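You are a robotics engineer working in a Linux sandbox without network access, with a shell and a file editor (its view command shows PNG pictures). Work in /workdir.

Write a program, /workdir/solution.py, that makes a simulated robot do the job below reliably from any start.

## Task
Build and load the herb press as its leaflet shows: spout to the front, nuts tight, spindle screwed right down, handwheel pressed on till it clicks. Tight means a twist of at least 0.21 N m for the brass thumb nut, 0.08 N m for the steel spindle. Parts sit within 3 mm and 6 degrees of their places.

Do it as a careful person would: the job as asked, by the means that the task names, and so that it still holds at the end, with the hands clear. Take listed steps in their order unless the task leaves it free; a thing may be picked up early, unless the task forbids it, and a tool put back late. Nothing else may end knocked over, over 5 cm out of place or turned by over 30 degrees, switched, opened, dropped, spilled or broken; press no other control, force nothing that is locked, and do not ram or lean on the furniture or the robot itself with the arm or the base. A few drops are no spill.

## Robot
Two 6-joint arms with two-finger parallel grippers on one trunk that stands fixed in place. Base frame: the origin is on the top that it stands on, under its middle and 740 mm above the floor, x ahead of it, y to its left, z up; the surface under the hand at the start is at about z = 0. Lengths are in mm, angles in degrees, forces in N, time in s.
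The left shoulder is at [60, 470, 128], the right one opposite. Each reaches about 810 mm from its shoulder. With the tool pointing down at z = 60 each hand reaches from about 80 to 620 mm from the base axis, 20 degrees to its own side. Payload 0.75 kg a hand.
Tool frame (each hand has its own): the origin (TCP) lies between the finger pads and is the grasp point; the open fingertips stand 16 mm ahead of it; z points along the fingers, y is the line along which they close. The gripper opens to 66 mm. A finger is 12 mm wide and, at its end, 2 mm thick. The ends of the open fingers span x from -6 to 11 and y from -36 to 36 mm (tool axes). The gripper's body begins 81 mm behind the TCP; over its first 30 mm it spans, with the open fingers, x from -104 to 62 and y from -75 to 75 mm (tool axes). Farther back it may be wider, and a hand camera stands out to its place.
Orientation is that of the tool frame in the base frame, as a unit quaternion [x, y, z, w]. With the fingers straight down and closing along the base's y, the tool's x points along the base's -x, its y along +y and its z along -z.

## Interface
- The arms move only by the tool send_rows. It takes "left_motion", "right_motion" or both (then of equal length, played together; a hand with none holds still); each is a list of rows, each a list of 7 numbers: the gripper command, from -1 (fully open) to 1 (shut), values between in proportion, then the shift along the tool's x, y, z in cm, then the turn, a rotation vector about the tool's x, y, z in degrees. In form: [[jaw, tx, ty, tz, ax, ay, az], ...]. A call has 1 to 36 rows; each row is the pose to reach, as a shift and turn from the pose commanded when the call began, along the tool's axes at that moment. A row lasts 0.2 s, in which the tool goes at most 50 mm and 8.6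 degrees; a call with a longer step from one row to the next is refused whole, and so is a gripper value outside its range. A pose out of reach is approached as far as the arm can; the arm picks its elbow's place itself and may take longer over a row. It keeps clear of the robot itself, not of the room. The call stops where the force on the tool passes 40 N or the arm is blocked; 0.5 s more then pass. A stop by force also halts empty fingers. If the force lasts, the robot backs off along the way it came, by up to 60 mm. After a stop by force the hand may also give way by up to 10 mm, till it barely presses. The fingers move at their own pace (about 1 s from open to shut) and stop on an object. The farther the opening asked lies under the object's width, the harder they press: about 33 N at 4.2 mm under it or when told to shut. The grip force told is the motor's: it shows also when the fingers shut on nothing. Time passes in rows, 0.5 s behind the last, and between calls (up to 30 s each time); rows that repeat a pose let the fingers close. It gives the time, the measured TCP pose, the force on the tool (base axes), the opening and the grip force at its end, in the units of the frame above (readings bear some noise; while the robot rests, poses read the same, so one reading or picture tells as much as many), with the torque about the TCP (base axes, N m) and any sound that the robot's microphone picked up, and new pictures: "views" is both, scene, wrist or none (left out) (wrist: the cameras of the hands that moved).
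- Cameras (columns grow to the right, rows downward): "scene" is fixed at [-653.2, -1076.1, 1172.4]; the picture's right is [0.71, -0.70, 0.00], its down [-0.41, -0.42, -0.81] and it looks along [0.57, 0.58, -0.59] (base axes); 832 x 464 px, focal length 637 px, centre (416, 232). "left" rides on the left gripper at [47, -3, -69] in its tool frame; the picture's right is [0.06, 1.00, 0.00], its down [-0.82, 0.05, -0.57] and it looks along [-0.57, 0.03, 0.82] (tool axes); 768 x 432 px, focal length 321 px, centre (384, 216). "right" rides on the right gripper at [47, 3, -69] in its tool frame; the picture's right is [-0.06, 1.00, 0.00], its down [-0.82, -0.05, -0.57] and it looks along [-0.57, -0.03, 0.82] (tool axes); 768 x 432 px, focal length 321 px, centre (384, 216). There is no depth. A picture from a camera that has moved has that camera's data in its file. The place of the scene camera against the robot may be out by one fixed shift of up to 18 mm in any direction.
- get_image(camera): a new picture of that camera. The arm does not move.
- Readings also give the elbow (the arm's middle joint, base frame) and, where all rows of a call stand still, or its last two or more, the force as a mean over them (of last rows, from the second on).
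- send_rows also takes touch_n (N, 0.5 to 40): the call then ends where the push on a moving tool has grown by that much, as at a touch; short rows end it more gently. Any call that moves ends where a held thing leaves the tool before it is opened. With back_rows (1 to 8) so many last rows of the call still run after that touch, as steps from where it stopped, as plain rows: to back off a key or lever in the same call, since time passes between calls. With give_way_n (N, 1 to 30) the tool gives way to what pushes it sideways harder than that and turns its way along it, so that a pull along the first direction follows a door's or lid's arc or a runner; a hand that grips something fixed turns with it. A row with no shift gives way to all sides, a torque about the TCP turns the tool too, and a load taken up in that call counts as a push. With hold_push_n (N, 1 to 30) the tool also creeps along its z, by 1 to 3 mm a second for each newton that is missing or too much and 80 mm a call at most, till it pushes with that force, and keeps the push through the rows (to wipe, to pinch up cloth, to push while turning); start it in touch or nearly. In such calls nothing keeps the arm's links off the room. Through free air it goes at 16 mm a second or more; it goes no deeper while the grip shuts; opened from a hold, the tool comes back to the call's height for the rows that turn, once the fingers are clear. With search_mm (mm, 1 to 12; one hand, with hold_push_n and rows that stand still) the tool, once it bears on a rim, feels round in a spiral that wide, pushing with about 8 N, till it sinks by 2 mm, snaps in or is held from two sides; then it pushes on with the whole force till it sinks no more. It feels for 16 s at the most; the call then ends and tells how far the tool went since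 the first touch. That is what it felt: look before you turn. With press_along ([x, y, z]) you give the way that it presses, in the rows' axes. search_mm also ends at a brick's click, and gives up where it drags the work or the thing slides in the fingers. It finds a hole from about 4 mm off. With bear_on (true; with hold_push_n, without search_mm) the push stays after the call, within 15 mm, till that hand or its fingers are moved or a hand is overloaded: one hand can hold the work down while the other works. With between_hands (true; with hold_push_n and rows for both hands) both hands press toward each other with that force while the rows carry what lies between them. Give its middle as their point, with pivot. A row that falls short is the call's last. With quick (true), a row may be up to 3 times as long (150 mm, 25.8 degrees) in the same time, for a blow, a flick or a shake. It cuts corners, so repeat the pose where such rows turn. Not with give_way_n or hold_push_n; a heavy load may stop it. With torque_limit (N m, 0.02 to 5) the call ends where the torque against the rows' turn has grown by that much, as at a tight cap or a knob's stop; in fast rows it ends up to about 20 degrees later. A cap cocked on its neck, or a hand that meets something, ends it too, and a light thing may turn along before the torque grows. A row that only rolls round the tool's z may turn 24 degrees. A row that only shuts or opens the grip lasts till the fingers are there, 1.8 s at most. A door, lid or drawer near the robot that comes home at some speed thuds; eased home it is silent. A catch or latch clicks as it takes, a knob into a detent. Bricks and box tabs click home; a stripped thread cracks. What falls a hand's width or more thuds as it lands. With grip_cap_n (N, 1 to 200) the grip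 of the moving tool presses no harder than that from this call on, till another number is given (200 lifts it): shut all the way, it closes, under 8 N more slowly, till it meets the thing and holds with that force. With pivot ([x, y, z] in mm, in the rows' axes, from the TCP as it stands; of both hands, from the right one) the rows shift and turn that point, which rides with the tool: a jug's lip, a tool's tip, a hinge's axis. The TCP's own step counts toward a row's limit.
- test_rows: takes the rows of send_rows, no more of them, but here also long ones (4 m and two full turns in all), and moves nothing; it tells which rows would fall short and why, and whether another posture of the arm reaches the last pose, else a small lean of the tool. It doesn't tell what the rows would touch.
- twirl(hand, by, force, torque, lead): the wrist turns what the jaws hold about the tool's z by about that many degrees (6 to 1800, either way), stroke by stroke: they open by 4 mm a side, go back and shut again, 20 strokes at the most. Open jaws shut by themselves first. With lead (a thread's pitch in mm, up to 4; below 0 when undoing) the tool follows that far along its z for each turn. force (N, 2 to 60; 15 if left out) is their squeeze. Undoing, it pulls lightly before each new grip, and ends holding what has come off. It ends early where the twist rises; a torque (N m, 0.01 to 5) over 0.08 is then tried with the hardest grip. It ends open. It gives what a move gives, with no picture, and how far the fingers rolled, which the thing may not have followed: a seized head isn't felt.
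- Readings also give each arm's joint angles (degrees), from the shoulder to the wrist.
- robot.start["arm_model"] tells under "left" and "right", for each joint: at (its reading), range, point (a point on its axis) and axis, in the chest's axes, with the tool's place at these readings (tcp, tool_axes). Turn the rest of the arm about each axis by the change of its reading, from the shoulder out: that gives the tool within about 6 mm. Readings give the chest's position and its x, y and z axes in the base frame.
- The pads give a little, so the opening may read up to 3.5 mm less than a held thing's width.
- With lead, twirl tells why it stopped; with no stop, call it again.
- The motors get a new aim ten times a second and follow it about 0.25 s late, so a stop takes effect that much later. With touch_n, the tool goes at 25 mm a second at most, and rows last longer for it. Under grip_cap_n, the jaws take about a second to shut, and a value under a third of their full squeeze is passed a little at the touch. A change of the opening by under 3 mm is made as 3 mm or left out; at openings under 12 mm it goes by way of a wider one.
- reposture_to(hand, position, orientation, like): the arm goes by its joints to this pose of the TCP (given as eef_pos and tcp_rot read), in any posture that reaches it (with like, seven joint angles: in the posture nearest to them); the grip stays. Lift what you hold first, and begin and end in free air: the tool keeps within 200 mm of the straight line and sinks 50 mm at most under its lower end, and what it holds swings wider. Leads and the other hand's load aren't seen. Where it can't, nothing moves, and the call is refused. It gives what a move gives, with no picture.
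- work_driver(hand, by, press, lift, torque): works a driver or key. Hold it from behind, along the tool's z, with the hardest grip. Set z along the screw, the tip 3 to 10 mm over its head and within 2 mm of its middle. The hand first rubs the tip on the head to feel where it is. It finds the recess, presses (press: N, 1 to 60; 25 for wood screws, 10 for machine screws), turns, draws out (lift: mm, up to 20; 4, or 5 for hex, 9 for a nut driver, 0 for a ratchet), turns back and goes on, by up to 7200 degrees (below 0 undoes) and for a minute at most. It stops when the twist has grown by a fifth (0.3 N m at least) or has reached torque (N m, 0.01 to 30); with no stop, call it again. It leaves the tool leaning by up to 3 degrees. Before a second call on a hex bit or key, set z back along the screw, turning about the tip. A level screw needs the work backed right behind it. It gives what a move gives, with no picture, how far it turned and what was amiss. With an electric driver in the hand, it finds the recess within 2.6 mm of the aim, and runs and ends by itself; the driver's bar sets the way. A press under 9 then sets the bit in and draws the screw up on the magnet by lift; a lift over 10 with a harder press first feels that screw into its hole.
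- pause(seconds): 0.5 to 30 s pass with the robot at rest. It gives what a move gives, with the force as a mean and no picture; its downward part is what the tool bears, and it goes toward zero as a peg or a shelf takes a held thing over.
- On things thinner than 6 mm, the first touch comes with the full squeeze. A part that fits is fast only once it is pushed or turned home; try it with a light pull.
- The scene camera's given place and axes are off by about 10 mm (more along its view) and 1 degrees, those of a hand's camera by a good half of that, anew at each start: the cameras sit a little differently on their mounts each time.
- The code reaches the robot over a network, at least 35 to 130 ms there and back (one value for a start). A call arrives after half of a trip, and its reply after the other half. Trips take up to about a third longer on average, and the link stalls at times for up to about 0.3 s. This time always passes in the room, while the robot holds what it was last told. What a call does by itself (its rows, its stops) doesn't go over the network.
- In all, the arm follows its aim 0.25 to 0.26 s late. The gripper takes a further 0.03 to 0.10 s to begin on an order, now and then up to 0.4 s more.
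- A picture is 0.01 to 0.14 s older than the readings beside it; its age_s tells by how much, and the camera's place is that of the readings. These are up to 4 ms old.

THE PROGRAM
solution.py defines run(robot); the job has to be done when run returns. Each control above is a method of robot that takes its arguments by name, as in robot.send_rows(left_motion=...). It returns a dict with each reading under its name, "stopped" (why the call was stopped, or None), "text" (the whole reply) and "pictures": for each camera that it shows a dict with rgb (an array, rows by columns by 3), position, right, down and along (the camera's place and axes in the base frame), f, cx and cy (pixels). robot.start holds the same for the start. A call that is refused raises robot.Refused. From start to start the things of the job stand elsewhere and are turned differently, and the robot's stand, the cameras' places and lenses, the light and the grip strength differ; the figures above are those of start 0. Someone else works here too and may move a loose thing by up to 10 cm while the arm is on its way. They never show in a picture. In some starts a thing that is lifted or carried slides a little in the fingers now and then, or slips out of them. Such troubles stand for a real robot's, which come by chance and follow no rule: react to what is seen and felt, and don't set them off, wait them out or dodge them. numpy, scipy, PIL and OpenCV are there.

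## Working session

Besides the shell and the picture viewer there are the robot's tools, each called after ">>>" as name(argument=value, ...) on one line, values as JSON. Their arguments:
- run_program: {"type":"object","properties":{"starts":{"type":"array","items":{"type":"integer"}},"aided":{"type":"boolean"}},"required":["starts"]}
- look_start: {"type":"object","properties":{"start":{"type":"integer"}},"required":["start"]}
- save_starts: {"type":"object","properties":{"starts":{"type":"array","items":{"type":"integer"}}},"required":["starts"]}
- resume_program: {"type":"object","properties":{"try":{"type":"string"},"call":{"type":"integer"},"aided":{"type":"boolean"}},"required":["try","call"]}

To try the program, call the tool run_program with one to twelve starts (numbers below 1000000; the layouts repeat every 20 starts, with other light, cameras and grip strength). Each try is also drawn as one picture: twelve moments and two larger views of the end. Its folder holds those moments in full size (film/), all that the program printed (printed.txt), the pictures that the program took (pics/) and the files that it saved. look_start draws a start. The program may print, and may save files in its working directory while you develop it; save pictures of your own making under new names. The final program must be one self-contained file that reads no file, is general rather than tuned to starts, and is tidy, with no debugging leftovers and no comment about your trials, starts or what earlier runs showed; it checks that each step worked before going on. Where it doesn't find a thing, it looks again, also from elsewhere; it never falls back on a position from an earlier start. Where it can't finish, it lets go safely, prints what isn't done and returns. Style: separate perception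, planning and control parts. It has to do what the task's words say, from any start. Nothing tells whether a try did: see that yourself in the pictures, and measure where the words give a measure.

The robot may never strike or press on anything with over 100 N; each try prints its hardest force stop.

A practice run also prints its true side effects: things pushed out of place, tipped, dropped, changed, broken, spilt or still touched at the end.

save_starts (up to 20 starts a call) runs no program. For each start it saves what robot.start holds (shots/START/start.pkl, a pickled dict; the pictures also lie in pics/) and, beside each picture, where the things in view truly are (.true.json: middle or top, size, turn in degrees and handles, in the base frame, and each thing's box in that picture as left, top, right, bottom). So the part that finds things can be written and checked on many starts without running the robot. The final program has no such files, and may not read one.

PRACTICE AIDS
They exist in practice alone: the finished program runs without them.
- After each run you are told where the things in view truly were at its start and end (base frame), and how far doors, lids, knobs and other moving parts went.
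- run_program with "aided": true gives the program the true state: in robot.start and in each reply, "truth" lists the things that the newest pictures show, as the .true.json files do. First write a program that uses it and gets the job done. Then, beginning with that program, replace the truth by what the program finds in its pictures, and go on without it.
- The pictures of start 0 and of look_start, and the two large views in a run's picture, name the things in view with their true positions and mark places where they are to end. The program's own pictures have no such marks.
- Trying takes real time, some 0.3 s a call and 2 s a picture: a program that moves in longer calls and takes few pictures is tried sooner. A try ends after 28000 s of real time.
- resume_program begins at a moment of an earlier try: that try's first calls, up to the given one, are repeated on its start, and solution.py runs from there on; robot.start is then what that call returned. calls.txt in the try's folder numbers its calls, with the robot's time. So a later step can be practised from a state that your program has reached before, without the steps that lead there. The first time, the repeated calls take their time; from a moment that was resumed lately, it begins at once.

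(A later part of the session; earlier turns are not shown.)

View /workdir/runs/066_start51005/film.png

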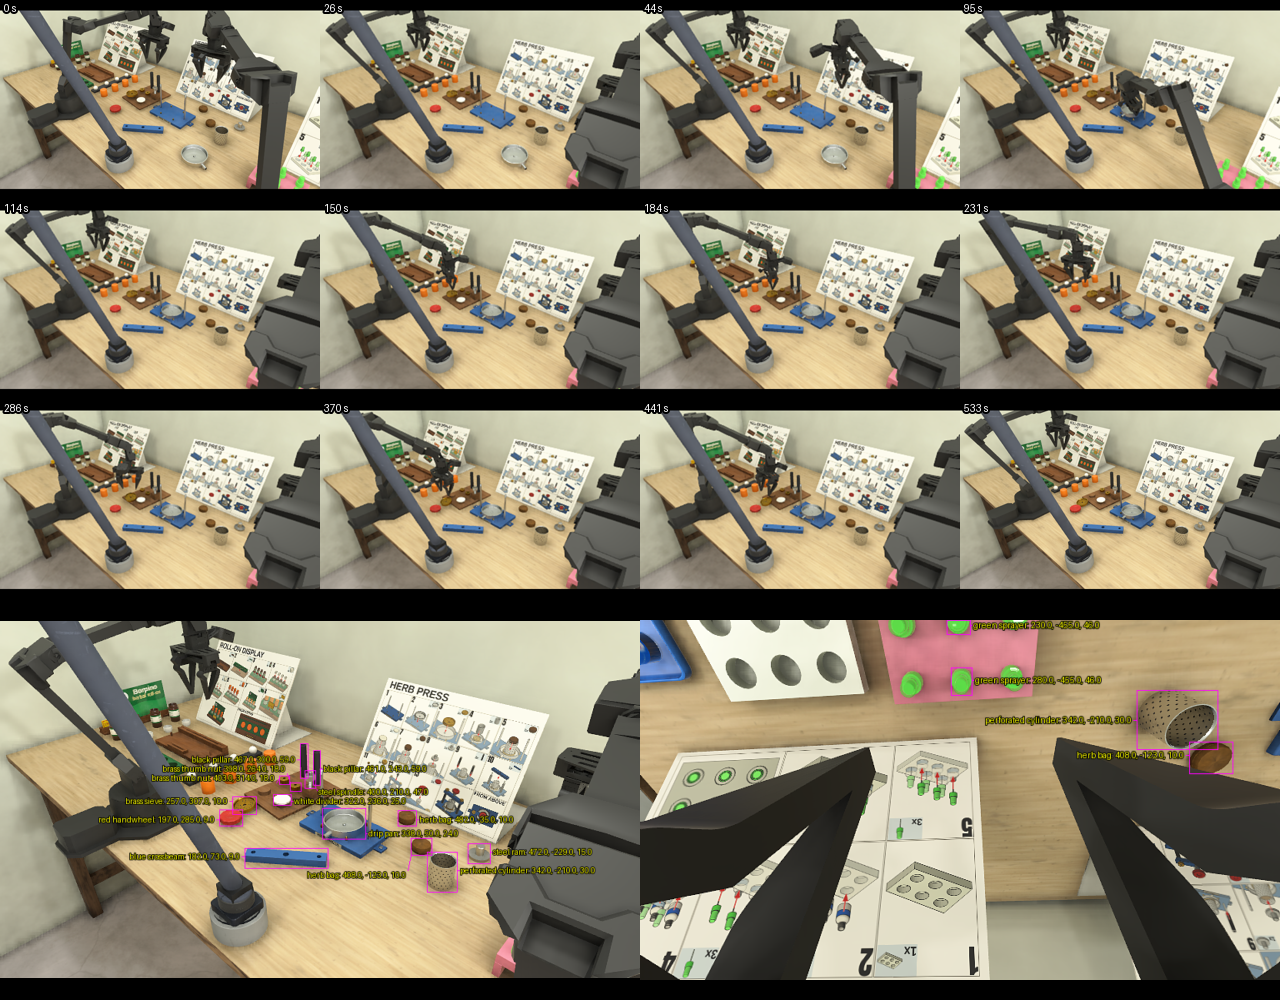

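```bash
cd /workdir && sed -n 2034,2538p solution.py
```

```text
# Control: picking, inserting, screwing and pressing
# ======================================================================================

class Worker:
    """The two arms and what they can do. One works while the other waits at its side."""

    SURVEY = ((130, 230, 270, 0, -6, 0), (240, 240, 280, 0, 0, 0), (340, 260, 280, 0, 5, 0),
              (420, 240, 290, 0, 20, 0), (340, 90, 290, -10, 25, 0), (290, 60, 260, -30, 0, 0),
              (170, 70, 260, -20, 0, 0), (340, 130, 250, -60, 0, -60), (330, 100, 240, -60, 0, 70))
    REST = (270, 450, 270, 0, 0, 0)
    SEARCH_SPOTS = tuple(itertools.product((30, 250, 470), (-400, -140, 140, 400), [0]))
    FAR_VIEWS = ((260, 30, 0), (260, 30, 50), (260, 30, -50), (330, 40, 0), (300, 20, None))
    NEAR_VIEWS = ((170, 30, 45), (170, 30, -45), (180, 30, 0), (190, 30, 100), (190, 30, -100), (220, 40, None))
    CHECK_VIEWS = ((190, 12, None), (200, 30, 60), (200, 30, -60))
    INSPECTION_RISE, ABOVE_BEAM, STROKE = 55.0, BEAM_TOP + 7.2, 160 * DEG
    NEAR_MISSES = ((0, 0), (0, 0), (-1, 0), (1, 0), (0, 1), (0, -1), (-1.4, 1.4), (1.4, -1.4), (1.4, 1.4), (-1.4, -1.4))

    def __init__(self, robot):
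        self.arms = [Arm(robot, side) for side in ("left", "right")]
        self.scene = self.planner = self.hold = None
        self.busy = None

    # ---- getting about

    @staticmethod
    def station(arm, x, y, z, yaw, pitch, roll):
        """A pose of the left tool, mirrored for the right."""
        side = np.sign(arm.linkage.shoulder[1])
        axes = rot_z(side * yaw * DEG) @ rot_y(-pitch * DEG) @ FINGERS_DOWN @ rot_z(side * roll * DEG)
        return frame((x, side * y, z), axes)

    def travel(self, arm, tool):
        if self.busy not in (None, arm):
            self.rest(self.busy)
        self.busy = arm
        if not arm.swing(self.planner.route(arm, tool, self.hold), 0.5 if self.hold else 0.9):
            self.check_hold(arm)
            raise Trouble(f"the {arm.side} arm did not get to where it was sent")

    def rest(self, arm):
        self.travel(arm, self.station(arm, *self.REST))
        self.busy = None

    def set_gap(self, arm, gap):
        """Opens or shuts empty fingers, after rising to where they have room for it."""
        if abs(gap - arm.gap) > 1:
            obstacles = Obstacles(self.scene)
            rise = next(rise for rise in itertools.count(0, 20) if obstacles.room(shifted(arm.pose, rise * UP)) > 6)
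            if rise:
                self.travel(arm, shifted(arm.pose, rise * UP))
            arm.set_gap(gap)

    def look(self, arm):
        shot = arm.look()
        self.scene.sight(shot)
        return shot

    # ---- finding things

    def survey(self):
        """Looks over the table with both hands, and finds the base and the parts."""
        shots = {}
        self.arms[1].swing([self.arms[1].calibration.joints(self.station(self.arms[1], *self.REST))])
        for arm in self.arms:
            shots[arm] = []
            for station in self.SURVEY:
                arm.swing([arm.calibration.joints(self.station(arm, *station))])
                shots[arm].append(arm.look())
            arm.swing([arm.calibration.joints(self.station(arm, *self.REST))])
        self.scene = first_scene([(arm.camera, shots[arm]) for arm in self.arms])
        self.planner = Planner(self.scene, self.arms)
        for thing in self.scene.things:
            if thing.lost:
                with contextlib.suppress(Trouble):
                    self.search(thing)
                self.scene.table = TableMap(sum(shots.values(), []), self.scene.bodies())

    def nearest_arms(self, point):
        return sorted(self.arms, key=lambda arm: np.linalg.norm(point - arm.linkage.shoulder) - 90 * (arm is self.busy))

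    def view(self, arm, point, distance, slant, heading=None):
        """A shot of a point; None if the hand can't get to such a view of it."""
        tool = self.planner.viewpoint(arm, point, distance, slant * DEG, heading)
        if tool is None:
            return None
        try:
            self.travel(arm, tool)
        except Trouble:
            return None
        return self.look(arm)

    def views(self, point, choices, count=2):
        """So many shots of a point, from the first of these views that a hand can get to."""
        shots = (self.view(arm, point, *choice) for arm in self.nearest_arms(point) for choice in choices)
        return list(itertools.islice(filter(None, shots), count))

    def search(self, thing):
        """Looks for a thing around where it was last, then all over the table, and closely at what seems to be it."""
        known, table = self.scene.bodies(thing) + ROBOT_BODIES, self.scene.table
        best, likeliest, shots = 0.0, thing.pose, []
        spot = thing.middle * [1, 1, 0]
        for arm in self.arms:
            self.set_gap(arm, FULL_GAP)
        for centre in [spot, *sorted(np.array(self.SEARCH_SPOTS), key=lambda other: np.linalg.norm(other - spot))]:
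            shots += self.views(centre, self.FAR_VIEWS)
            for _ in range(2):
                score, thing.pose = find_stray(shots, thing, known, table, centre, 170)
                if score < 0.26:
                    break
                thing.lost = False
                shots += self.views(thing.middle, self.NEAR_VIEWS)
                score, thing.pose = find_stray(shots, thing, known, table, thing.middle, 45 + thing.kind.span)
                if score > 0.35:
                    return
                thing.lost = True
                if score > best:
                    best, likeliest = score, thing.pose
        thing.pose, thing.lost = likeliest, best < 0.26
        if thing.lost:
            raise Trouble(f"the {thing.kind.name} was not found")

    def check_place(self, thing, place):
        """Makes sure, from more sides if need be, that a thing sits at a place."""
        arm, kind, seen = self.busy, thing.kind, None
        wanted = Thing(kind, place)
        thing.pose, thing.lost = place, False
        others = (self.view(arm, wanted.top, *view) for view in self.CHECK_VIEWS)
        for shot in filter(None, itertools.chain([] if kind is PAN else [self.look(arm)], others)):
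            if kind in (BAG, DIVIDER):
                if self.scene.shows_inside(shot, thing):
                    return
                continue
            pose = self.scene.locate(shot, thing, (1.8, 1.8, 1.8), (1, 1, 1 if kind.round else 3), 0.37)
            if pose is not None:
                seen = Thing(kind, pose)
                turn = np.linalg.norm(twist_between(place, pose)[3:] * [1, 1, not kind.round])
                if np.linalg.norm(seen.top - wanted.top) < 3 and turn < 3.5 * DEG:
                    thing.pose = pose
                    return
        if seen is None:
            raise Lost(thing, "is not in its place")
        thing.pose = seen.pose
        raise Trouble(f"the {kind.name} sits badly")

    # ---- picking

    def approach(self, thing, move, hover):
        """Brings the open fingers to above a thing, looking at it on the way; gives the tool's pose for the grasp."""
        arm, grasp, kind = move.arm, move.grasp, thing.kind
        obstacles = Obstacles(self.scene, thing)
        _, pose = self.planner.best_twin(arm, kind, thing.pose, grasp.approach, grasp.width, obstacles, 12)
        if pose is None:
            raise Trouble(f"the {kind.name} can't be reached")
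        thing.pose, tool = pose, pose @ grasp.approach
        _, gap = obstacles.cost(tool, grasp.width)
        depth = thing.body.bounds[1][2] - Body(finger_shape(round(gap)), tool).bounds[0][2]
        self.set_gap(arm, gap)
        self.travel(arm, shifted(tool, (depth + 28) * UP))
        for shift in ((3, 3, 1.5), (1, 1, 0.8)):
            upright = kind.round and plumb(thing.pose)
            seen = self.scene.locate(self.look(arm), thing, shift, (0.2, 0.2, 0.1 if upright else 1.5 * shift[0]))
            if seen is None:
                raise Lost(thing, "is not where it was")
            thing.pose, tool = seen, seen @ grasp.approach
            arm.align(shifted(tool, depth * UP), FINGERTIPS, hover, across=1.8, turn=1.5, tries=3)
        return tool

    def pick(self, thing, move):
        arm, grasp = move.arm, move.grasp
        self.planner.failures[thing, arm, grasp] += 1
        tool, gap = self.approach(thing, move, 5), arm.gap
        arm.align(tool, FINGERTIPS, 4, across=0.6 if thing.kind in (NUT, SPINDLE) else 1.2, turn=0.7, tries=5)
        short = arm.dip(FINGERTIPS, carry(tool, FINGERTIPS)[2])
        hold = Hold(thing, grasp, arm.pose)
        if short > 3 or not self._shut_on(arm, grasp):
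            arm.set_gap(gap)
            self.withdraw(arm, thing)
            raise Lost(thing, "was missed by the fingers")
        self.planner.failures[thing, arm, grasp] = 0
        self.hold = hold

    @staticmethod
    def _shut_on(arm, grasp):
        arm.set_gap(0)
        return -4.5 < arm.gap - grasp.width < 3

    def lift(self, arm):
        """Draws the held thing out and up, clear of whatever peg or hole it stood on, and sees how it sits."""
        shift = self.planner.way_out(self.hold.thing)
        if shift.any():
            arm.glide(shifted(arm.pose, 1.2 * shift), step=4, learn=0)
        arm.glide(shifted(arm.pose, (self.hold.thing.kind.seat + 18) * UP), step=12)
        self.watch_hold(arm)

    def check_hold(self, arm):
        """Makes sure that what the hand held is still in it."""
        hold = self.hold
        if hold is not None:
            hold.thing.pose = arm.pose @ hold.grip
            if arm.gap < max(hold.grasp.width - 6, 0.8) or "left the tool" in arm.heard:
                self.hold = None
                raise Lost(hold.thing, "slipped from the fingers")

    # ---- placing

    def bring(self, arm, goal, entry, leeway=0.0):
        """Carries the held thing to above its goal, over which it may be let go by some leeway.

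        Gives the twin of the goal that it faces.
        """
        hold, kind = self.hold, self.hold.thing.kind
        _, goal = self.planner.best_twin(arm, kind, shifted(goal, leeway * UP), inverse(hold.grip), hold.grasp.width,
                                         Obstacles(self.scene, hold.thing), entry + 4 - goal[2, 3])
        if goal is None:
            raise Trouble(f"the {kind.name} can't be brought to its place as it is held")
        goal = shifted(goal, -leeway * UP)
        self.travel(arm, hold.tool_for(shifted(goal, (entry + self.INSPECTION_RISE - goal[2, 3]) * UP)))
        return goal

    def watch_hold(self, arm):
        self.check_hold(arm)
        self.hold.measure(self.look(arm))

    def steer(self, arm, pose, across=0.5):
        """Brings the held thing to just above a pose, from where it can dip down to it."""
        hold = self.hold
        turn = max(across, 0.35 if hold.thing.kind is BEAM else 0.7)
        arm.align(hold.tool_for(shifted(pose, -arm.creep(pose[:3, 3]))), hold.foot, 4.5, across, turn)
        self.check_hold(arm)

    def lower(self, arm, goal):
        """Lowers the held thing straight down to a goal; tells whether it got there."""
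        hold = self.hold
        while True:
            level = max(goal[2, 3], arm.height(hold.foot) - 20)
            if arm.height(hold.foot) > level + 6:
                arm.glide(hold.tool_for(shifted(goal, (level + 2 - goal[2, 3]) * UP)), step=4, learn=0)
            short = arm.dip(hold.foot, level, within=0.5 if level == goal[2, 3] else 4)
            self.check_hold(arm)
            if short > 4 or level == goal[2, 3]:
                return short < 2.2

    def insert(self, arm, goal, entry):
        """Finds the way into a fit from above it, and lowers the held thing to its goal."""
        for attempt, miss in enumerate(self.NEAR_MISSES):
            mouth = shifted(goal, (*miss, entry - 1 - goal[2, 3]))
            if attempt % 2 == 0:
                self.inspect(arm, mouth)
            self.steer(arm, mouth, 2.0)
            if self.hold.seems_to_have_slid(self.look(arm)):
                self.inspect(arm, mouth)
            self.steer(arm, mouth)
            end = self.planner.release_pose(self.hold, goal)
            inside = max(entry - 6, end[2, 3])
            if arm.dip(self.hold.foot, inside) < 2.2 and (inside == end[2, 3] or self.lower(arm, end)):
                return
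            arm.glide(self.hold.tool_for(shifted(mouth, 8 * UP)), step=8)
        raise Trouble(f"the {self.hold.thing.kind.name} does not go into its place")

    def inspect(self, arm, mouth):
        """Looks at the held thing from so high up that what it goes into isn't behind it in the picture."""
        if arm.height(self.hold.foot) < mouth[2, 3] + self.INSPECTION_RISE - 15:
            arm.glide(self.hold.tool_for(shifted(mouth, self.INSPECTION_RISE * UP)))
            arm.renew_aim(25)
        self.watch_hold(arm)

    def let_go(self, arm):
        """Opens the fingers, a little higher up if they catch on something, and draws the hand back."""
        hold, self.hold = self.hold, None
        hold.thing.pose, width = arm.pose @ hold.grip, hold.grasp.width
        gap = min(width + 9, Obstacles(self.scene, hold.thing).cost(arm.pose, width)[1])
        for _ in range(3):
            arm.set_gap(gap)
            if arm.gap > gap - 3:
                break
            arm.set_gap(max(width - 5, 0))
            arm.glide(shifted(arm.pose, 4 * UP), step=2)
        else:
            arm.set_gap(gap)
        self.withdraw(arm, hold.thing)

    def withdraw(self, arm, thing):
        depth = thing.body.bounds[1][2] - Body(finger_shape(round(arm.gap)), arm.pose).bounds[0][2]
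        if thing.kind is PILLAR and thing.pose[2, 3] > 6:
            depth += ROD_TOP - BEAM_TOP + 18
        arm.renew_aim()
        arm.glide(shifted(arm.pose, (max(depth, 0) + 22) * UP), step=8)

    def put_down(self, arm, goal):
        """Stands the held thing on the table."""
        thing = self.hold.thing
        goal = self.bring(arm, goal, goal[2, 3], leeway=4)
        self.watch_hold(arm)
        self.steer(arm, goal, 2.0)
        arm.dip(self.hold.foot, goal[2, 3] - 1.5, press=3)
        self.let_go(arm)
        thing.pose = goal

    def empty_hands(self):
        """Puts back where it came from what a hand still holds."""
        if self.hold is not None:
            arm, thing, origin = self.busy, self.hold.thing, self.hold.origin
            entry = origin[2, 3] + thing.kind.seat
            self.watch_hold(arm)
            self.insert(arm, self.bring(arm, origin, entry, leeway=4), entry)
            self.let_go(arm)

    def stand_clear(self):
        """Lets go of what is still held, once it bears on something, and takes the hands to the sides."""
        try:
            self.empty_hands()
        except Trouble:
            if self.hold is not None:
                arm = self.busy
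                while arm.height(self.hold.foot) > 0 and arm.dip(self.hold.foot, arm.height(self.hold.foot) - 8, 3) < 4:
                    pass
                self.let_go(arm)
        if self.busy is not None:
            self.rest(self.busy)

    # ---- screwing and pressing

    def screw(self, thing, pitch, twist):
        """Runs a thing down its thread, stroke by stroke, till it has taken well over this twist in two grips running.

        Gives the most twist that it took.
        """
        move = self.planner.regrasp(thing, 9 * DEG)
        arm, sink, enough = move.arm, pitch * self.STROKE / np.pi, max(twist + 0.06, 0.18)
        self.pick(thing, move)
        self.hold, taken = None, []
        for _ in range(30):
            if taken or not arm.roll(self.STROKE, 10, sink, torque_limit=0.1):
                most = self._tighten(arm, enough, twist + 0.11)
                taken = [*taken, most] if most > enough else []
            else:
                thing.pose = shifted(thing.pose, -sink * UP)
            arm.set_gap(move.grasp.width + 11)
            if len(taken) == 2 or not self._regrip(arm, thing, move.grasp):
                break
        arm.set_gap(move.grasp.width + 11)
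        self.withdraw(arm, thing)
        if len(taken) < 2:
            raise Trouble(f"the {thing.kind.name} is not tight")
        return max(taken)

    def _regrip(self, arm, thing, grasp):
        """Turns the open fingers back round a thing and shuts them on it anew; tells whether they hold it."""
        arm.renew_aim(25)
        arm.hoist(FINGERTIPS, self.ABOVE_BEAM)
        if not arm.roll(-self.STROKE, 22):
            return False
        seen = self.scene.locate(self.look(arm), thing, (0.4, 0.4, 1.5), (0.1, 0.1, 0.1))
        if seen is not None:
            thing.pose = shifted(thing.pose, (seen[2, 3] - thing.pose[2, 3]) * UP)
        pinch, goal = carry(inverse(grasp.pose), grasp.pinch), carry(thing.pose, grasp.pinch)
        miss = goal - carry(arm.pose, pinch)
        if np.linalg.norm(miss[:2]) > 2.2 or miss[2] > 2.2:
            arm.align(shifted(arm.pose, miss), pinch, 1.5, across=1.0, turn=1.5, tries=3)
        arm.dip(pinch, goal[2], within=1.2, press=2)
        arm.hoist(FINGERTIPS, self.ABOVE_BEAM)
        return self._shut_on(arm, grasp) and np.linalg.norm((goal - carry(arm.pose, pinch))[:2]) < 4.5

    def _tighten(self, arm, enough, plenty):
        """Turns on by small steps till the twist is plenty, or enough and the fingers slip; gives the most twist."""
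        last, most, slipping = 0.0, 0.0, 0
        for count in range(14):
            if most > plenty or slipping > 2 or (count > 6 and most < 0.11) or arm.q[5] > self.STROKE + 6 * DEG:
                break
            arm.roll(arm.q[5] + 3.5 * DEG, 4)
            last, mean = arm.twist, (last + arm.twist) / 2
            slipping = slipping + 1 if most > max(mean, enough) else 0
            most = max(most, mean)
        return most

    def press(self, thing):
        """Pushes on a thing's top with shut fingers, harder and harder, till it clicks."""
        move = self.planner.regrasp(thing, 17 * DEG)
        arm, axes = move.arm, self.approach(thing, move, 14)[:3, :3]
        tip = np.array([3.4 - 4 * np.sign(axes[2, 0]), 0, FINGERTIP])
        clicks = arm.clicks
        arm.set_gap(0)
        arm.align(frame(thing.top - axes @ tip, axes), tip, 8, across=1.0, turn=1.5)
        arm.dip(tip, thing.top[2] - 2, press=3)
        touching = arm.aim
        for _ in range(12):
            if arm.clicks > clicks or arm.thrust > 34 or arm.reply["stopped"]:
                break
            arm.push(np.clip((38 - arm.thrust) / 4, 1.5, 5))
        arm.send([touching])
        self.withdraw(arm, thing)
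        if arm.clicks == clicks:
            raise Trouble(f"the {thing.kind.name} does not click")


# ======================================================================================
# The job
# ======================================================================================

TRIES = 12


def place_of(scene, step, height=None):
    """Where a step's part is to sit, or to be at a height: as near to its place as the part that takes it allows."""
    pose = scene.base @ frame((*step.place[:2], height or step.place[2]))
    if step.on is not None:
        under = scene.in_press(step.on)
        off = ((under.top if under.kind in (CYLINDER, SPINDLE) else under.pose[:3, 3]) - pose[:3, 3]) * [1, 1, 0]
        pose = shifted(pose, off * max(1 - step.play / (np.linalg.norm(off) + 1e-9), 0))
    return pose


def make_room(worker, step):
    """Puts aside any other loose part that is in the way of a step's part."""
    for thing in worker.scene.under(Body(step.kind.shape, place_of(worker.scene, step))):
        if thing.kind is not step.kind:
            move = worker.planner.aside(thing)
            worker.pick(thing, move)
            worker.lift(move.arm)
            worker.put_down(move.arm, move.goal)


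def take_part(worker, things, goal, rise):
    """Takes up the handiest of these things so that it can reach a goal, by a stopover if need be."""
    for _ in range(4):
        plans = [(*worker.planner.carry(thing, goal, rise), thing) for thing in things]
        _, move, thing = min(plans, key=lambda plan: plan[0])
        worker.pick(thing, move)
        worker.lift(move.arm)
        if move.final:
            return move.arm, thing
        worker.put_down(move.arm, move.goal)
        things = [thing]
    raise Trouble(f"the {things[0].kind.name} can't be taken so that it reaches its place")


def part_already_set(worker, step):
    """Looks for any lost part of a step's kind; gives the part that is in the step's place already, if there is one."""
    for thing in worker.scene.loose(step.kind):
        highest = step.release if step.twist else step.place[2]
        place = place_of(worker.scene, step, np.clip(thing.pose[2, 3], step.place[2], highest))
        if np.linalg.norm((thing.middle - place[:3, 3])[:2]) < 40:
            with contextlib.suppress(Trouble):
                worker.check_place(thing, place)
                return thing
        if thing.lost:
            worker.search(thing)
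    return None


def set_part(worker, step):
    """Sets a step's part into its place, or onto the start of its thread; gives the part."""
    goal = place_of(worker.scene, step, step.release)
    arm, thing = take_part(worker, worker.scene.loose(step.kind), goal, step.entry + 6 - goal[2, 3])
    worker.insert(arm, worker.bring(arm, goal, step.entry), step.entry)
    worker.let_go(arm)
    worker.check_place(thing, goal if step.twist else place_of(worker.scene, step))
    return thing


def fit_part(worker, step):
    """Does one step of the leaflet."""
    make_room(worker, step)
    thing = part_already_set(worker, step) or set_part(worker, step)
    for allowance in (0.0, 0.3):
        if np.linalg.norm((thing.middle - carry(worker.scene.base, step.place))[:2]) > step.within + allowance:
            set_part(worker, step)
    if step.twist:
        twist = worker.screw(thing, step.pitch, step.twist)
        worker.check_place(thing, place_of(worker.scene, step))
        print(f"The {thing.kind.name} is tightened to {twist:.2f} N m.")
    elif step.kind is HANDWHEEL:
        worker.press(thing)
        worker.check_place(thing, place_of(worker.scene, step))
        print(f"The {thing.kind.name} has clicked home.")
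    worker.scene.fitted.append(thing)


def persist(action, worker, *arguments):
    """Does something, and begins it anew with empty hands whenever it goes wrong, up to a limit."""
    for left in reversed(range(TRIES)):
        try:
            worker.empty_hands()
            return action(worker, *arguments)
        except (Trouble, np.linalg.LinAlgError) as trouble:
            if not left:
                raise Trouble(trouble) from None
            print(f"Trying again: {trouble}.")


def run(robot):
    worker, steps = Worker(robot), list(LEAFLET)
    try:
        persist(Worker.survey, worker)
        while steps:
            persist(fit_part, worker, steps[0])
            del steps[0]
        print("The press is built and loaded.")
    except Trouble as trouble:
        print(f"Stopped: {trouble}. Not done: {', '.join(step.kind.name for step in steps)}.")
    try:
        worker.stand_clear()
    except Trouble as trouble:
        print(f"The hands could not be taken to the sides: {trouble}.")
```

```bash
cd /workdir && ls runs/066_start51005 runs/066_start51005/pics | head -150; sed -n 60,140p runs/066_start51005/calls.txt | cut -c1-200
```

```text
runs/066_start51005:
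calls.txt
film
film.png
pics
printed.txt
solution.py

runs/066_start51005/pics:
000_left.json
000_left.png
000_right.json
000_right.png
000_scene.json
000_scene.png
006_left.json
006_left.png
008_left.json
008_left.png
010_left.json
010_left.png
012_left.json
012_left.png
015_left.json
015_left.png
017_left.json
017_left.png
019_left.json
019_left.png
022_left.json
022_left.png
024_left.json
024_left.png
028_right.json
028_right.png
030_right.json
030_right.png
032_right.json
032_right.png
035_right.json
035_right.png
037_right.json
037_right.png
040_right.json
040_right.png
042_right.json
042_right.png
044_right.json
044_right.png
047_right.json
047_right.png
053_right.json
053_right.png
055_right.json
055_right.png
062_right.json
062_right.png
066_right.json
066_right.png
069_right.json
069_right.png
082_right.json
082_right.png
086_left.json
086_left.png
088_left.json
088_left.png
100_left.json
100_left.png
102_left.json
102_left.png
105_left.json
105_left.png
107_left.json
107_left.png
110_left.json
110_left.png
112_left.json
112_left.png
122_left.json
122_left.png
124_left.json
124_left.png
127_left.json
127_left.png
129_left.json
129_left.png
132_left.json
132_left.png
134_left.json
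134_left.png
144_left.json
144_left.png
146_left.json
146_left.png
148_left.json
148_left.png
151_left.json
151_left.png
153_left.json
153_left.png
155_left.json
155_left.png
165_left.json
165_left.png
168_left.json
168_left.png
170_left.json
170_left.png
172_left.json
172_left.png
175_left.json
175_left.png
177_left.json
177_left.png
186_left.json
186_left.png
189_left.json
189_left.png
191_left.json
191_left.png
193_left.json
193_left.png
196_left.json
196_left.png
198_left.json
198_left.png
209_left.json
209_left.png
211_left.json
211_left.png
213_left.json
213_left.png
215_left.json
215_left.png
218_left.json
218_left.png
220_left.json
220_left.png
233_left.json
233_left.png
235_left.json
235_left.png
237_left.json
237_left.png
239_left.json
239_left.png
242_left.json
242_left.png
244_left.json
60 97.9 s send_rows
61 98.7 s send_rows
62 100.6 s send_rows
63 101.8 s send_rows
64 102.6 s send_rows
65 104.2 s send_rows
66 105.9 s send_rows
67 106.8 s reposture_to
68 109.3 s send_rows
69 109.3 s get_image
70 114.0 s send_rows
71 116.0 s send_rows
72 116.0 s get_image
73 117.5 s send_rows
74 117.6 s get_image
75 118.6 s send_rows
76 119.6 s send_rows
77 120.3 s send_rows
78 122.1 s send_rows
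79 123.8 s send_rows
80 125.4 s send_rows
81 127.0 s send_rows
82 127.7 s reposture_to
83 129.3 s send_rows
84 129.4 s get_image
85 131.6 s send_rows
86 131.8 s get_image
87 137.1 s send_rows
88 137.1 s get_image
89 140.6 s send_rows
90 140.6 s get_image
91 150.5 s send_rows
92 150.5 s get_image
93 152.0 s send_rows
94 152.0 s get_image
95 153.3 s send_rows
96 154.3 s send_rows
97 155.1 s send_rows
98 156.8 s send_rows
99 158.6 s send_rows
100 160.2 s send_rows
101 160.9 s reposture_to
102 162.3 s send_rows
103 162.3 s get_image
104 164.6 s send_rows
105 164.6 s get_image
106 170.2 s send_rows
107 170.2 s get_image
108 173.9 s send_rows
109 173.9 s get_image
110 184.2 s send_rows
111 184.2 s get_image
112 185.7 s send_rows
113 185.8 s get_image
114 186.8 s send_rows
115 187.8 s send_rows
116 188.6 s send_rows
117 190.3 s send_rows
118 192.1 s send_rows
119 193.6 s send_rows
120 194.4 s reposture_to
121 196.0 s send_rows
122 196.0 s get_image
123 198.3 s send_rows
124 198.3 s get_image
125 203.8 s send_rows
126 203.8 s get_image
127 207.3 s send_rows
128 207.4 s get_image
129 215.6 s send_rows
130 215.6 s get_image
131 217.1 s send_rows
132 217.1 s get_image
133 218.4 s send_rows
134 219.6 s send_rows
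135 220.3 s send_rows
136 222.1 s send_rows
137 224.2 s send_rows
138 225.8 s send_rows
139 226.6 s reposture_to
140 228.3 s send_rows
```

```bash
cd /workdir && python3 - <<'E'
from PIL import Image
names=['010_left','012_left','086_left','088_left','100_left','102_left','105_left','107_left','110_left']
im=Image.new('RGB',(768*3//1,432*3))
for i,n in enumerate(names):
    im.paste(Image.open(f'runs/066_start51005/pics/{n}.png'),((i%3)*768,(i//3)*432))
im.resize((1728,972)).save('pics/a.png')
E
sed -n 397,675p solution.py
```

```text
# Models: the press and its parts (each with its origin at the middle of its underside)
# ======================================================================================

PLATE_TOP, BOARD_TOP, PEDESTAL_TOP = 14.0, 10.0, 22.0
ROD_Y, ROD_TOP = 72.0, 142.5
BLUE = (-1, 0, 1)


def base_shapes():
    """The blue plate with its lugs, and the rods, pins and bolts on it."""
    plate, fittings = Shape(2.5, BLUE).slab((-57.2, 57.2), (-94, 94), (3.5, PLATE_TOP - 1)), Shape()
    for side in (-1, 1):
        plate.solid(block((-11.7, 11.7), (side * 94, side * 115.3), (0, 4.8)))
        for z in (1, 4.8):
            plate.line((-11.7, side * 115.3, z), (11.7, side * 115.3, z))
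            for x in (-11.7, 11.7):
                plate.line((x, side * 115.3, z), (x, side * 95, z))
        rod = (0, side * ROD_Y)
        fittings.solid(Tube(3.76, PLATE_TOP, ROD_TOP - 1, at=rod)).barrel(3.76, (*rod, 15), (*rod, 138))
        fittings.ring(3.06, ROD_TOP, rod).ring(4.6, 7.6, (0, side * 105.7))
        for pin in ((-37.76, side * 37.76), (37.76, side * 37.76)):
            fittings.solid(Tube(3, 13, 20, at=pin)).ring(3, 13, pin).barrel(3, (*pin, 13), (*pin, 18))
    return plate, fittings


BASE_SHAPES = base_shapes()


def pan_shape():
    spout = Hull([(x, 4.6 * math.cos(a), 11 + 4.6 * math.sin(a)) for x in (-72, -49) for a in np.arange(8) * np.pi / 4])
    shape = Shape(2.0, BLUE).solid(Tube(48.9, 0, 19.5, 46), Tube(48, 0, 5), Tube(2.5, 0, 8.7), spout)
    return shape.ring(48.9, 19.5).ring(46, 19.5).ring(44.6, 5).ring(2.8, 9).barrel(4.6, (-70, 0, 11), (-52, 0, 11))


def sieve_shape():
    return Shape().drum(29.94, 0, 10, 27.2).solid(Tube(29, 0, 4.8, 4.47)).ring(4.47, 4.8).ring(26.2, 4.8)


def cylinder_shape():
    shape = Shape().solid(Tube(25.4, 0, 57, 23.3), Tube(25.4, 57, 60, 24.7)).barrel(25.4, (0, 0, 2), (0, 0, 58))
    return shape.ring(25.35, 60).ring(23.3, 57).ring(23.3, 0).ring(25.4, 0.5)


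def bag_shape():
    return Shape(ripple=0.2, soft=True).drum(21.4, 4.5, 15.2).solid(Tube(17, 0, 19.5))


def divider_shape():
    return Shape().solid(Tube(22, 1.45, 5.3)).ring(22, 5.3).ring(22, 1.45)


def ram_shape():
    shape = Shape().solid(Tube(22.33, 0, 8.5), Tube(9.08, 0, 29.2))
    shape.ring(22.33, 8.5).ring(20.5, 0).ring(9.08, 8.5).ring(7.95, 30)
    return shape.barrel(9.08, (0, 0, 10), (0, 0, 29))


def pillar_shape():
    shape = Shape().solid(Tube(8.84, 0, 97.5, 5.7))
    return shape.ring(8.84, 97.5).ring(5.7, 98).ring(8.84, 0.5).barrel(8.84, (0, 0, 1), (0, 0, 97))


def beam_shape():
    shape = Shape(2.0).slab((-13.9, 13.9), (-87.9, 87.9), (1, 18))
    return shape.ring(6.42, 18).ring(4.77, 18, (0, ROD_Y)).ring(4.77, 18, (0, -ROD_Y))


def nut_shape():
    shape = Shape(1.0, ripple=0.15).drum(13.6, 5.5, 14.6, 3.66).solid(Tube(8, 0, 6, 3.66))
    return shape.ring(8, 0).ring(3.66, 0)


def spindle_shape():
    shape = Shape(1.0).drum(12.72, 51, 64.1).solid(Tube(4.86, 60, 73.8), Tube(5.7, 25, 52), Tube(4.7, 0.5, 30))
    shape.barrel(4.86, (0, 0, 65), (0, 0, 74)).barrel(5.7, (0, 0, 28), (0, 0, 47)).barrel(4.7, (0, 0, 3), (0, 0, 22))
    return shape.ring(3.9, 74.6)


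def handwheel_shape():
    shape = Shape(ripple=0.55).drum(27.2, 6.7, 15.6).solid(Tube(26.1, 6.7, 17.6), Tube(10.8, 0, 7, 4.8))
    return shape.ring(26.1, 17.6).ring(10.8, 0).ring(4.8, 0)


@dataclass(eq=False)
class Grasp:
    """A pose of the tool in a part's frame; pinch is the point between the pads there.

    approach is the tool's pose before the fingers shut; cost counts against the grasp when one is chosen.
    """
    pose: np.ndarray
    approach: np.ndarray
    pinch: np.ndarray
    width: float
    lean: float
    cost: float = 0.0


def grasps(top, depth, width, leans=(0, 8, 16, 25, 35, 45), off=0.0, turns=(0,), pad=3.4):
    """Grasps from above that reach depth below the top of two faces, leaning about the closing line."""
    found = []
    for turn, lean, flip in itertools.product(turns, sorted({*leans, *np.negative(leans)}), (0, np.pi)[:1 + (off > 0)]):
        pinch = rot_z(turn * DEG) @ [0, off, top - depth / 2]
        axes = rot_z(turn * DEG + flip) @ rot_y(-lean * DEG) @ FINGERS_DOWN
        pose = frame(pinch - axes @ [pad, 0, FINGERTIP - depth / 2], axes)
        found.append(Grasp(pose, pose, pinch, width, lean * DEG))
    return found


def canted(straight, angle):
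    """These grasps of a bar that lies along y, approached from either side; it rolls square as the fingers shut."""
    return [replace(grasp, approach=motion(np.array([0, 0, 3, 0, side * angle * DEG, 0]), grasp.pinch) @ grasp.pose)
            for grasp in straight for side in (-1, 1)]


def polished(plain):
    """These grasps of a polished rod; it mirrors the table and fades where the hand's camera sees it side on."""
    return [replace(grasp, cost=1.5 * (30 * DEG < grasp.lean < 75 * DEG)) for grasp in plain]


def twins(count, height=None):
    """The motions that lay a part onto itself: turns about its axis, and end over end if its height is given."""
    turns = [frame(rotation=rot_z(2 * np.pi * k / count)) for k in range(count)]
    return turns + [frame((0, 0, height), rot_y(np.pi)) @ turn for turn in turns if height]


@dataclass(eq=False)
class Kind:
    """What is known of a sort of part.

    face is the height of the surface that shows best from above and tone the range of its colour,
    side_tone that when it lies on its side. level is what the part is laid out on, and tilts, in
    degrees, are its other ways of meeting the table. seat is how deep it may stand in a hole or over
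    a peg. The outline of some flat parts doesn't tell how they tilt.
    """
    name: str
    shape: Shape
    radius: float
    height: float
    face: float
    tone: tuple
    twins: list
    grasps: list
    level: float = 0.0
    tilts: tuple = ()
    seat: float = 10.0
    tilt_shows: bool = True
    side_tone: tuple = None

    def tone_at(self, pose):
        return self.side_tone if self.side_tone and abs(pose[2, 2]) < 0.7 else self.tone

    @property
    def tipped(self):
        """The poses in which the part touches the table when it isn't upright."""
        turns = [frame(rotation=rot_y(tilt * DEG)) for tilt in self.tilts]
        return [shifted(turn, -Body(self.shape, turn).bounds[0][2] * UP) for turn in turns]

    @property
    def round(self):
        return len(self.twins) > 4

    @property
    def rests(self):
        """The poses, but for place and heading, in which the part may be found."""
        levels = {0.0, BOARD_TOP, self.level}
        return [frame(z * UP) for z in levels] + [shifted(rest, z * UP) for rest in self.tipped for z in (0, BOARD_TOP)]

    @property
    def span(self):
        """The distance from its middle to its farthest point."""
        return np.linalg.norm(self.shape.corners - [0, 0, self.height / 2], axis=1).max()


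# Ranges of redness, blueness and brightness, as logarithms against the table's wood.
WOOD = (-0.04, 0.04), (-0.06, 0.06), (-0.4, 0.4)
SHADED_WOOD = (-0.05, 0.04), (-0.07, 0.07), (-1.5, -0.4)
DARK_WOOD = (0.09, 0.22), (-0.14, 0.02), (-1.1, -0.4)
STEEL = (-0.2, -0.1), (0.12, 0.32), (-0.55, 0.6)
DULL_STEEL = (-0.2, -0.1), (0.12, 0.32), (-0.7, 0.0)
MIRROR = (-0.2, -0.03), (0.08, 0.32), (-0.7, 0.6)
WHITE = (-0.2, -0.07), (0.14, 0.34), (0.1, 0.7)
BLACK = (-0.2, 0.0), (0.0, 0.32), (-2.5, -0.7)
YELLOW = (0.0, 0.2), (-1.15, -0.6), (-0.9, 0.5)
BROWN = (0.14, 0.27), (-0.45, -0.26), (-1.2, -0.45)
DIM_BROWN = (0.13, 0.3), (-0.45, -0.02), (-3.5, -0.45)
DEEP_BLUE = (-0.75, -0.38), (0.48, 0.8), (-0.9, 0.2)
RED = (0.6, 1.2), (0.03, 0.28), (-1.4, -0.2)
OVEREXPOSED = math.log(255)

SLIGHT_LEANS = (0, 8, 16, 25)
PAN = Kind("drip pan", pan_shape(), 49, 20, 14, STEEL, twins(1),
           grasps(19.5, 11, 3, (0, 10, 20, 30), 47.5, range(120, 421, 12)))
SIEVE = Kind("sieve", sieve_shape(), 30, 10, 8, YELLOW, twins(24),
             grasps(10, 7, 60, SLIGHT_LEANS) + grasps(8.5, 4, 60, (45,)) + grasps(5.5, 4, 60, (135,)),
             PEDESTAL_TOP, (90, 180))
CYLINDER = Kind("cylinder", cylinder_shape(), 25.5, 60, 59, SHADED_WOOD, twins(24),
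                grasps(60, 20, 51, (*SLIGHT_LEANS, 35, 45, 55)) + grasps(42, 24, 51, (90,)), 0, (90,), side_tone=STEEL)
BAG = Kind("herb bag", bag_shape(), 22, 20, 19, BROWN, twins(24, 20), grasps(19, 11, 43), 0, (90,), tilt_shows=False)
DIVIDER = Kind("divider", divider_shape(), 22, 6, 5.3, WHITE, twins(24, 6), grasps(6, 4.2, 44, (0, 8, 16)),
               PEDESTAL_TOP, tilt_shows=False)
RAM = Kind("ram", ram_shape(), 22.5, 30, 8.5, STEEL, twins(24), grasps(30, 15, 18) + grasps(9, 10, 45, (90, 135)),
           0, (45, 90, 122, 180), side_tone=MIRROR)
PILLAR = Kind("pillar", pillar_shape(), 9, 98, 95, BLACK, twins(24, 98),
              grasps(98, 24, 18) + grasps(92, 9, 18, (45, 55)) + grasps(55, 12, 18, (90,)), BOARD_TOP, (90,), 27)
BEAM = Kind("crossbeam", beam_shape(), 88, 18, 17, DEEP_BLUE, twins(2, 18),
            grasps(18, 14, 28, (*SLIGHT_LEANS, 35, 45), turns=(90,))
            + canted(grasps(18, 14, 28, (16, 35), turns=(90,)), 14))
NUT = Kind("thumb nut", nut_shape(), 14, 15, 14, YELLOW, twins(24),
           grasps(15, 9.5, 28, (3, *SLIGHT_LEANS), pad=0) + grasps(10, 5, 28, (45, 90, 135)),
           BOARD_TOP, (90, 180), tilt_shows=False)
SPINDLE = Kind("spindle", spindle_shape(), 13, 75, 64.1, STEEL, twins(24),
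               polished(grasps(64.7, 12, 25.5, (2, 4, *SLIGHT_LEANS, 35, 45, 52, 60, 70, 81, 91, 102), pad=0)),
               BOARD_TOP, (81,), 27, side_tone=DULL_STEEL)
HANDWHEEL = Kind("handwheel", handwheel_shape(), 27.5, 18, 16, RED, twins(24),
                 grasps(17, 12, 54, SLIGHT_LEANS) + grasps(13, 6, 54, (45, 90, 135)), 0, (90, 180), tilt_shows=False)
KIT = (PAN, BEAM, CYLINDER, SIEVE, HANDWHEEL, BAG, BAG, DIVIDER, RAM, PILLAR, PILLAR, NUT, NUT, SPINDLE)


@dataclass(eq=False)
class Thing:
    """A part and where it is believed to be or, if it is lost, where it was last; misses are places where it wasn't."""
    kind: Kind
    pose: np.ndarray
    lost: bool = False
    misses: list = field(default_factory=list)

    @property
    def body(self):
        return Body(self.kind.shape, self.pose)

    @property
    def middle(self):
        return carry(self.pose, (0, 0, self.kind.height / 2))

    @property
    def top(self):
        return carry(self.pose, (0, 0, self.kind.height))


@dataclass
class Step:
    """One picture of the leaflet: a part, its place on the base, and how it gets there.

    It goes on the part of the kind `on`, whose middle it may leave by `play` to be nearer to its place.
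    It first meets anything at the height `entry`, and is let go at the height `release`, if that is
    above its place. A part that guides loose ones is set anew if it is farther than `within` from
    its place. A threaded part has a pitch and is to be tightened to a twist.
    """
    kind: Kind
    place: tuple
    entry: float
    on: Kind = None
    release: float = None
    play: float = 0.0
    within: float = np.inf
    pitch: float = None
    twist: float = None


CYLINDER_FLOOR, CYLINDER_TOP, RAM_TOP, BEAM_TOP = 23.0, 83.0, 99.0, 130.0
LEAFLET = (
    Step(PAN, (0, 0, PLATE_TOP), 22),
    Step(SIEVE, (0, 0, 18), 23, PAN, play=1.0),
    Step(CYLINDER, (0, 0, CYLINDER_FLOOR), 28, SIEVE, play=1.1, within=1.4),
    Step(BAG, (0, 0, CYLINDER_FLOOR), CYLINDER_TOP, CYLINDER, CYLINDER_TOP - 6.5),
    Step(DIVIDER, (0, 0, CYLINDER_FLOOR + 20), CYLINDER_TOP, CYLINDER, CYLINDER_TOP - 0.8),
    Step(BAG, (0, 0, CYLINDER_FLOOR + 26), CYLINDER_TOP, CYLINDER, CYLINDER_TOP - 6.5),
    Step(RAM, (0, 0, CYLINDER_FLOOR + 46), CYLINDER_TOP, CYLINDER, play=0.6),
    Step(PILLAR, (0, ROD_Y, PLATE_TOP), ROD_TOP),
    Step(PILLAR, (0, -ROD_Y, PLATE_TOP), ROD_TOP),
    Step(BEAM, (0, 0, BEAM_TOP - 18), ROD_TOP),
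    Step(NUT, (0, ROD_Y, BEAM_TOP), ROD_TOP, release=ROD_TOP - 5, pitch=1.25, twist=0.21),
    Step(NUT, (0, -ROD_Y, BEAM_TOP), ROD_TOP, release=ROD_TOP - 5, pitch=1.25, twist=0.21),
    Step(SPINDLE, (0, 0, RAM_TOP), BEAM_TOP, BEAM, BEAM_TOP - 22, pitch=1.75, twist=0.08),
    Step(HANDWHEEL, (0, 0, RAM_TOP + 65), RAM_TOP + SPINDLE.height, SPINDLE, RAM_TOP + 66),
)


# ======================================================================================
```

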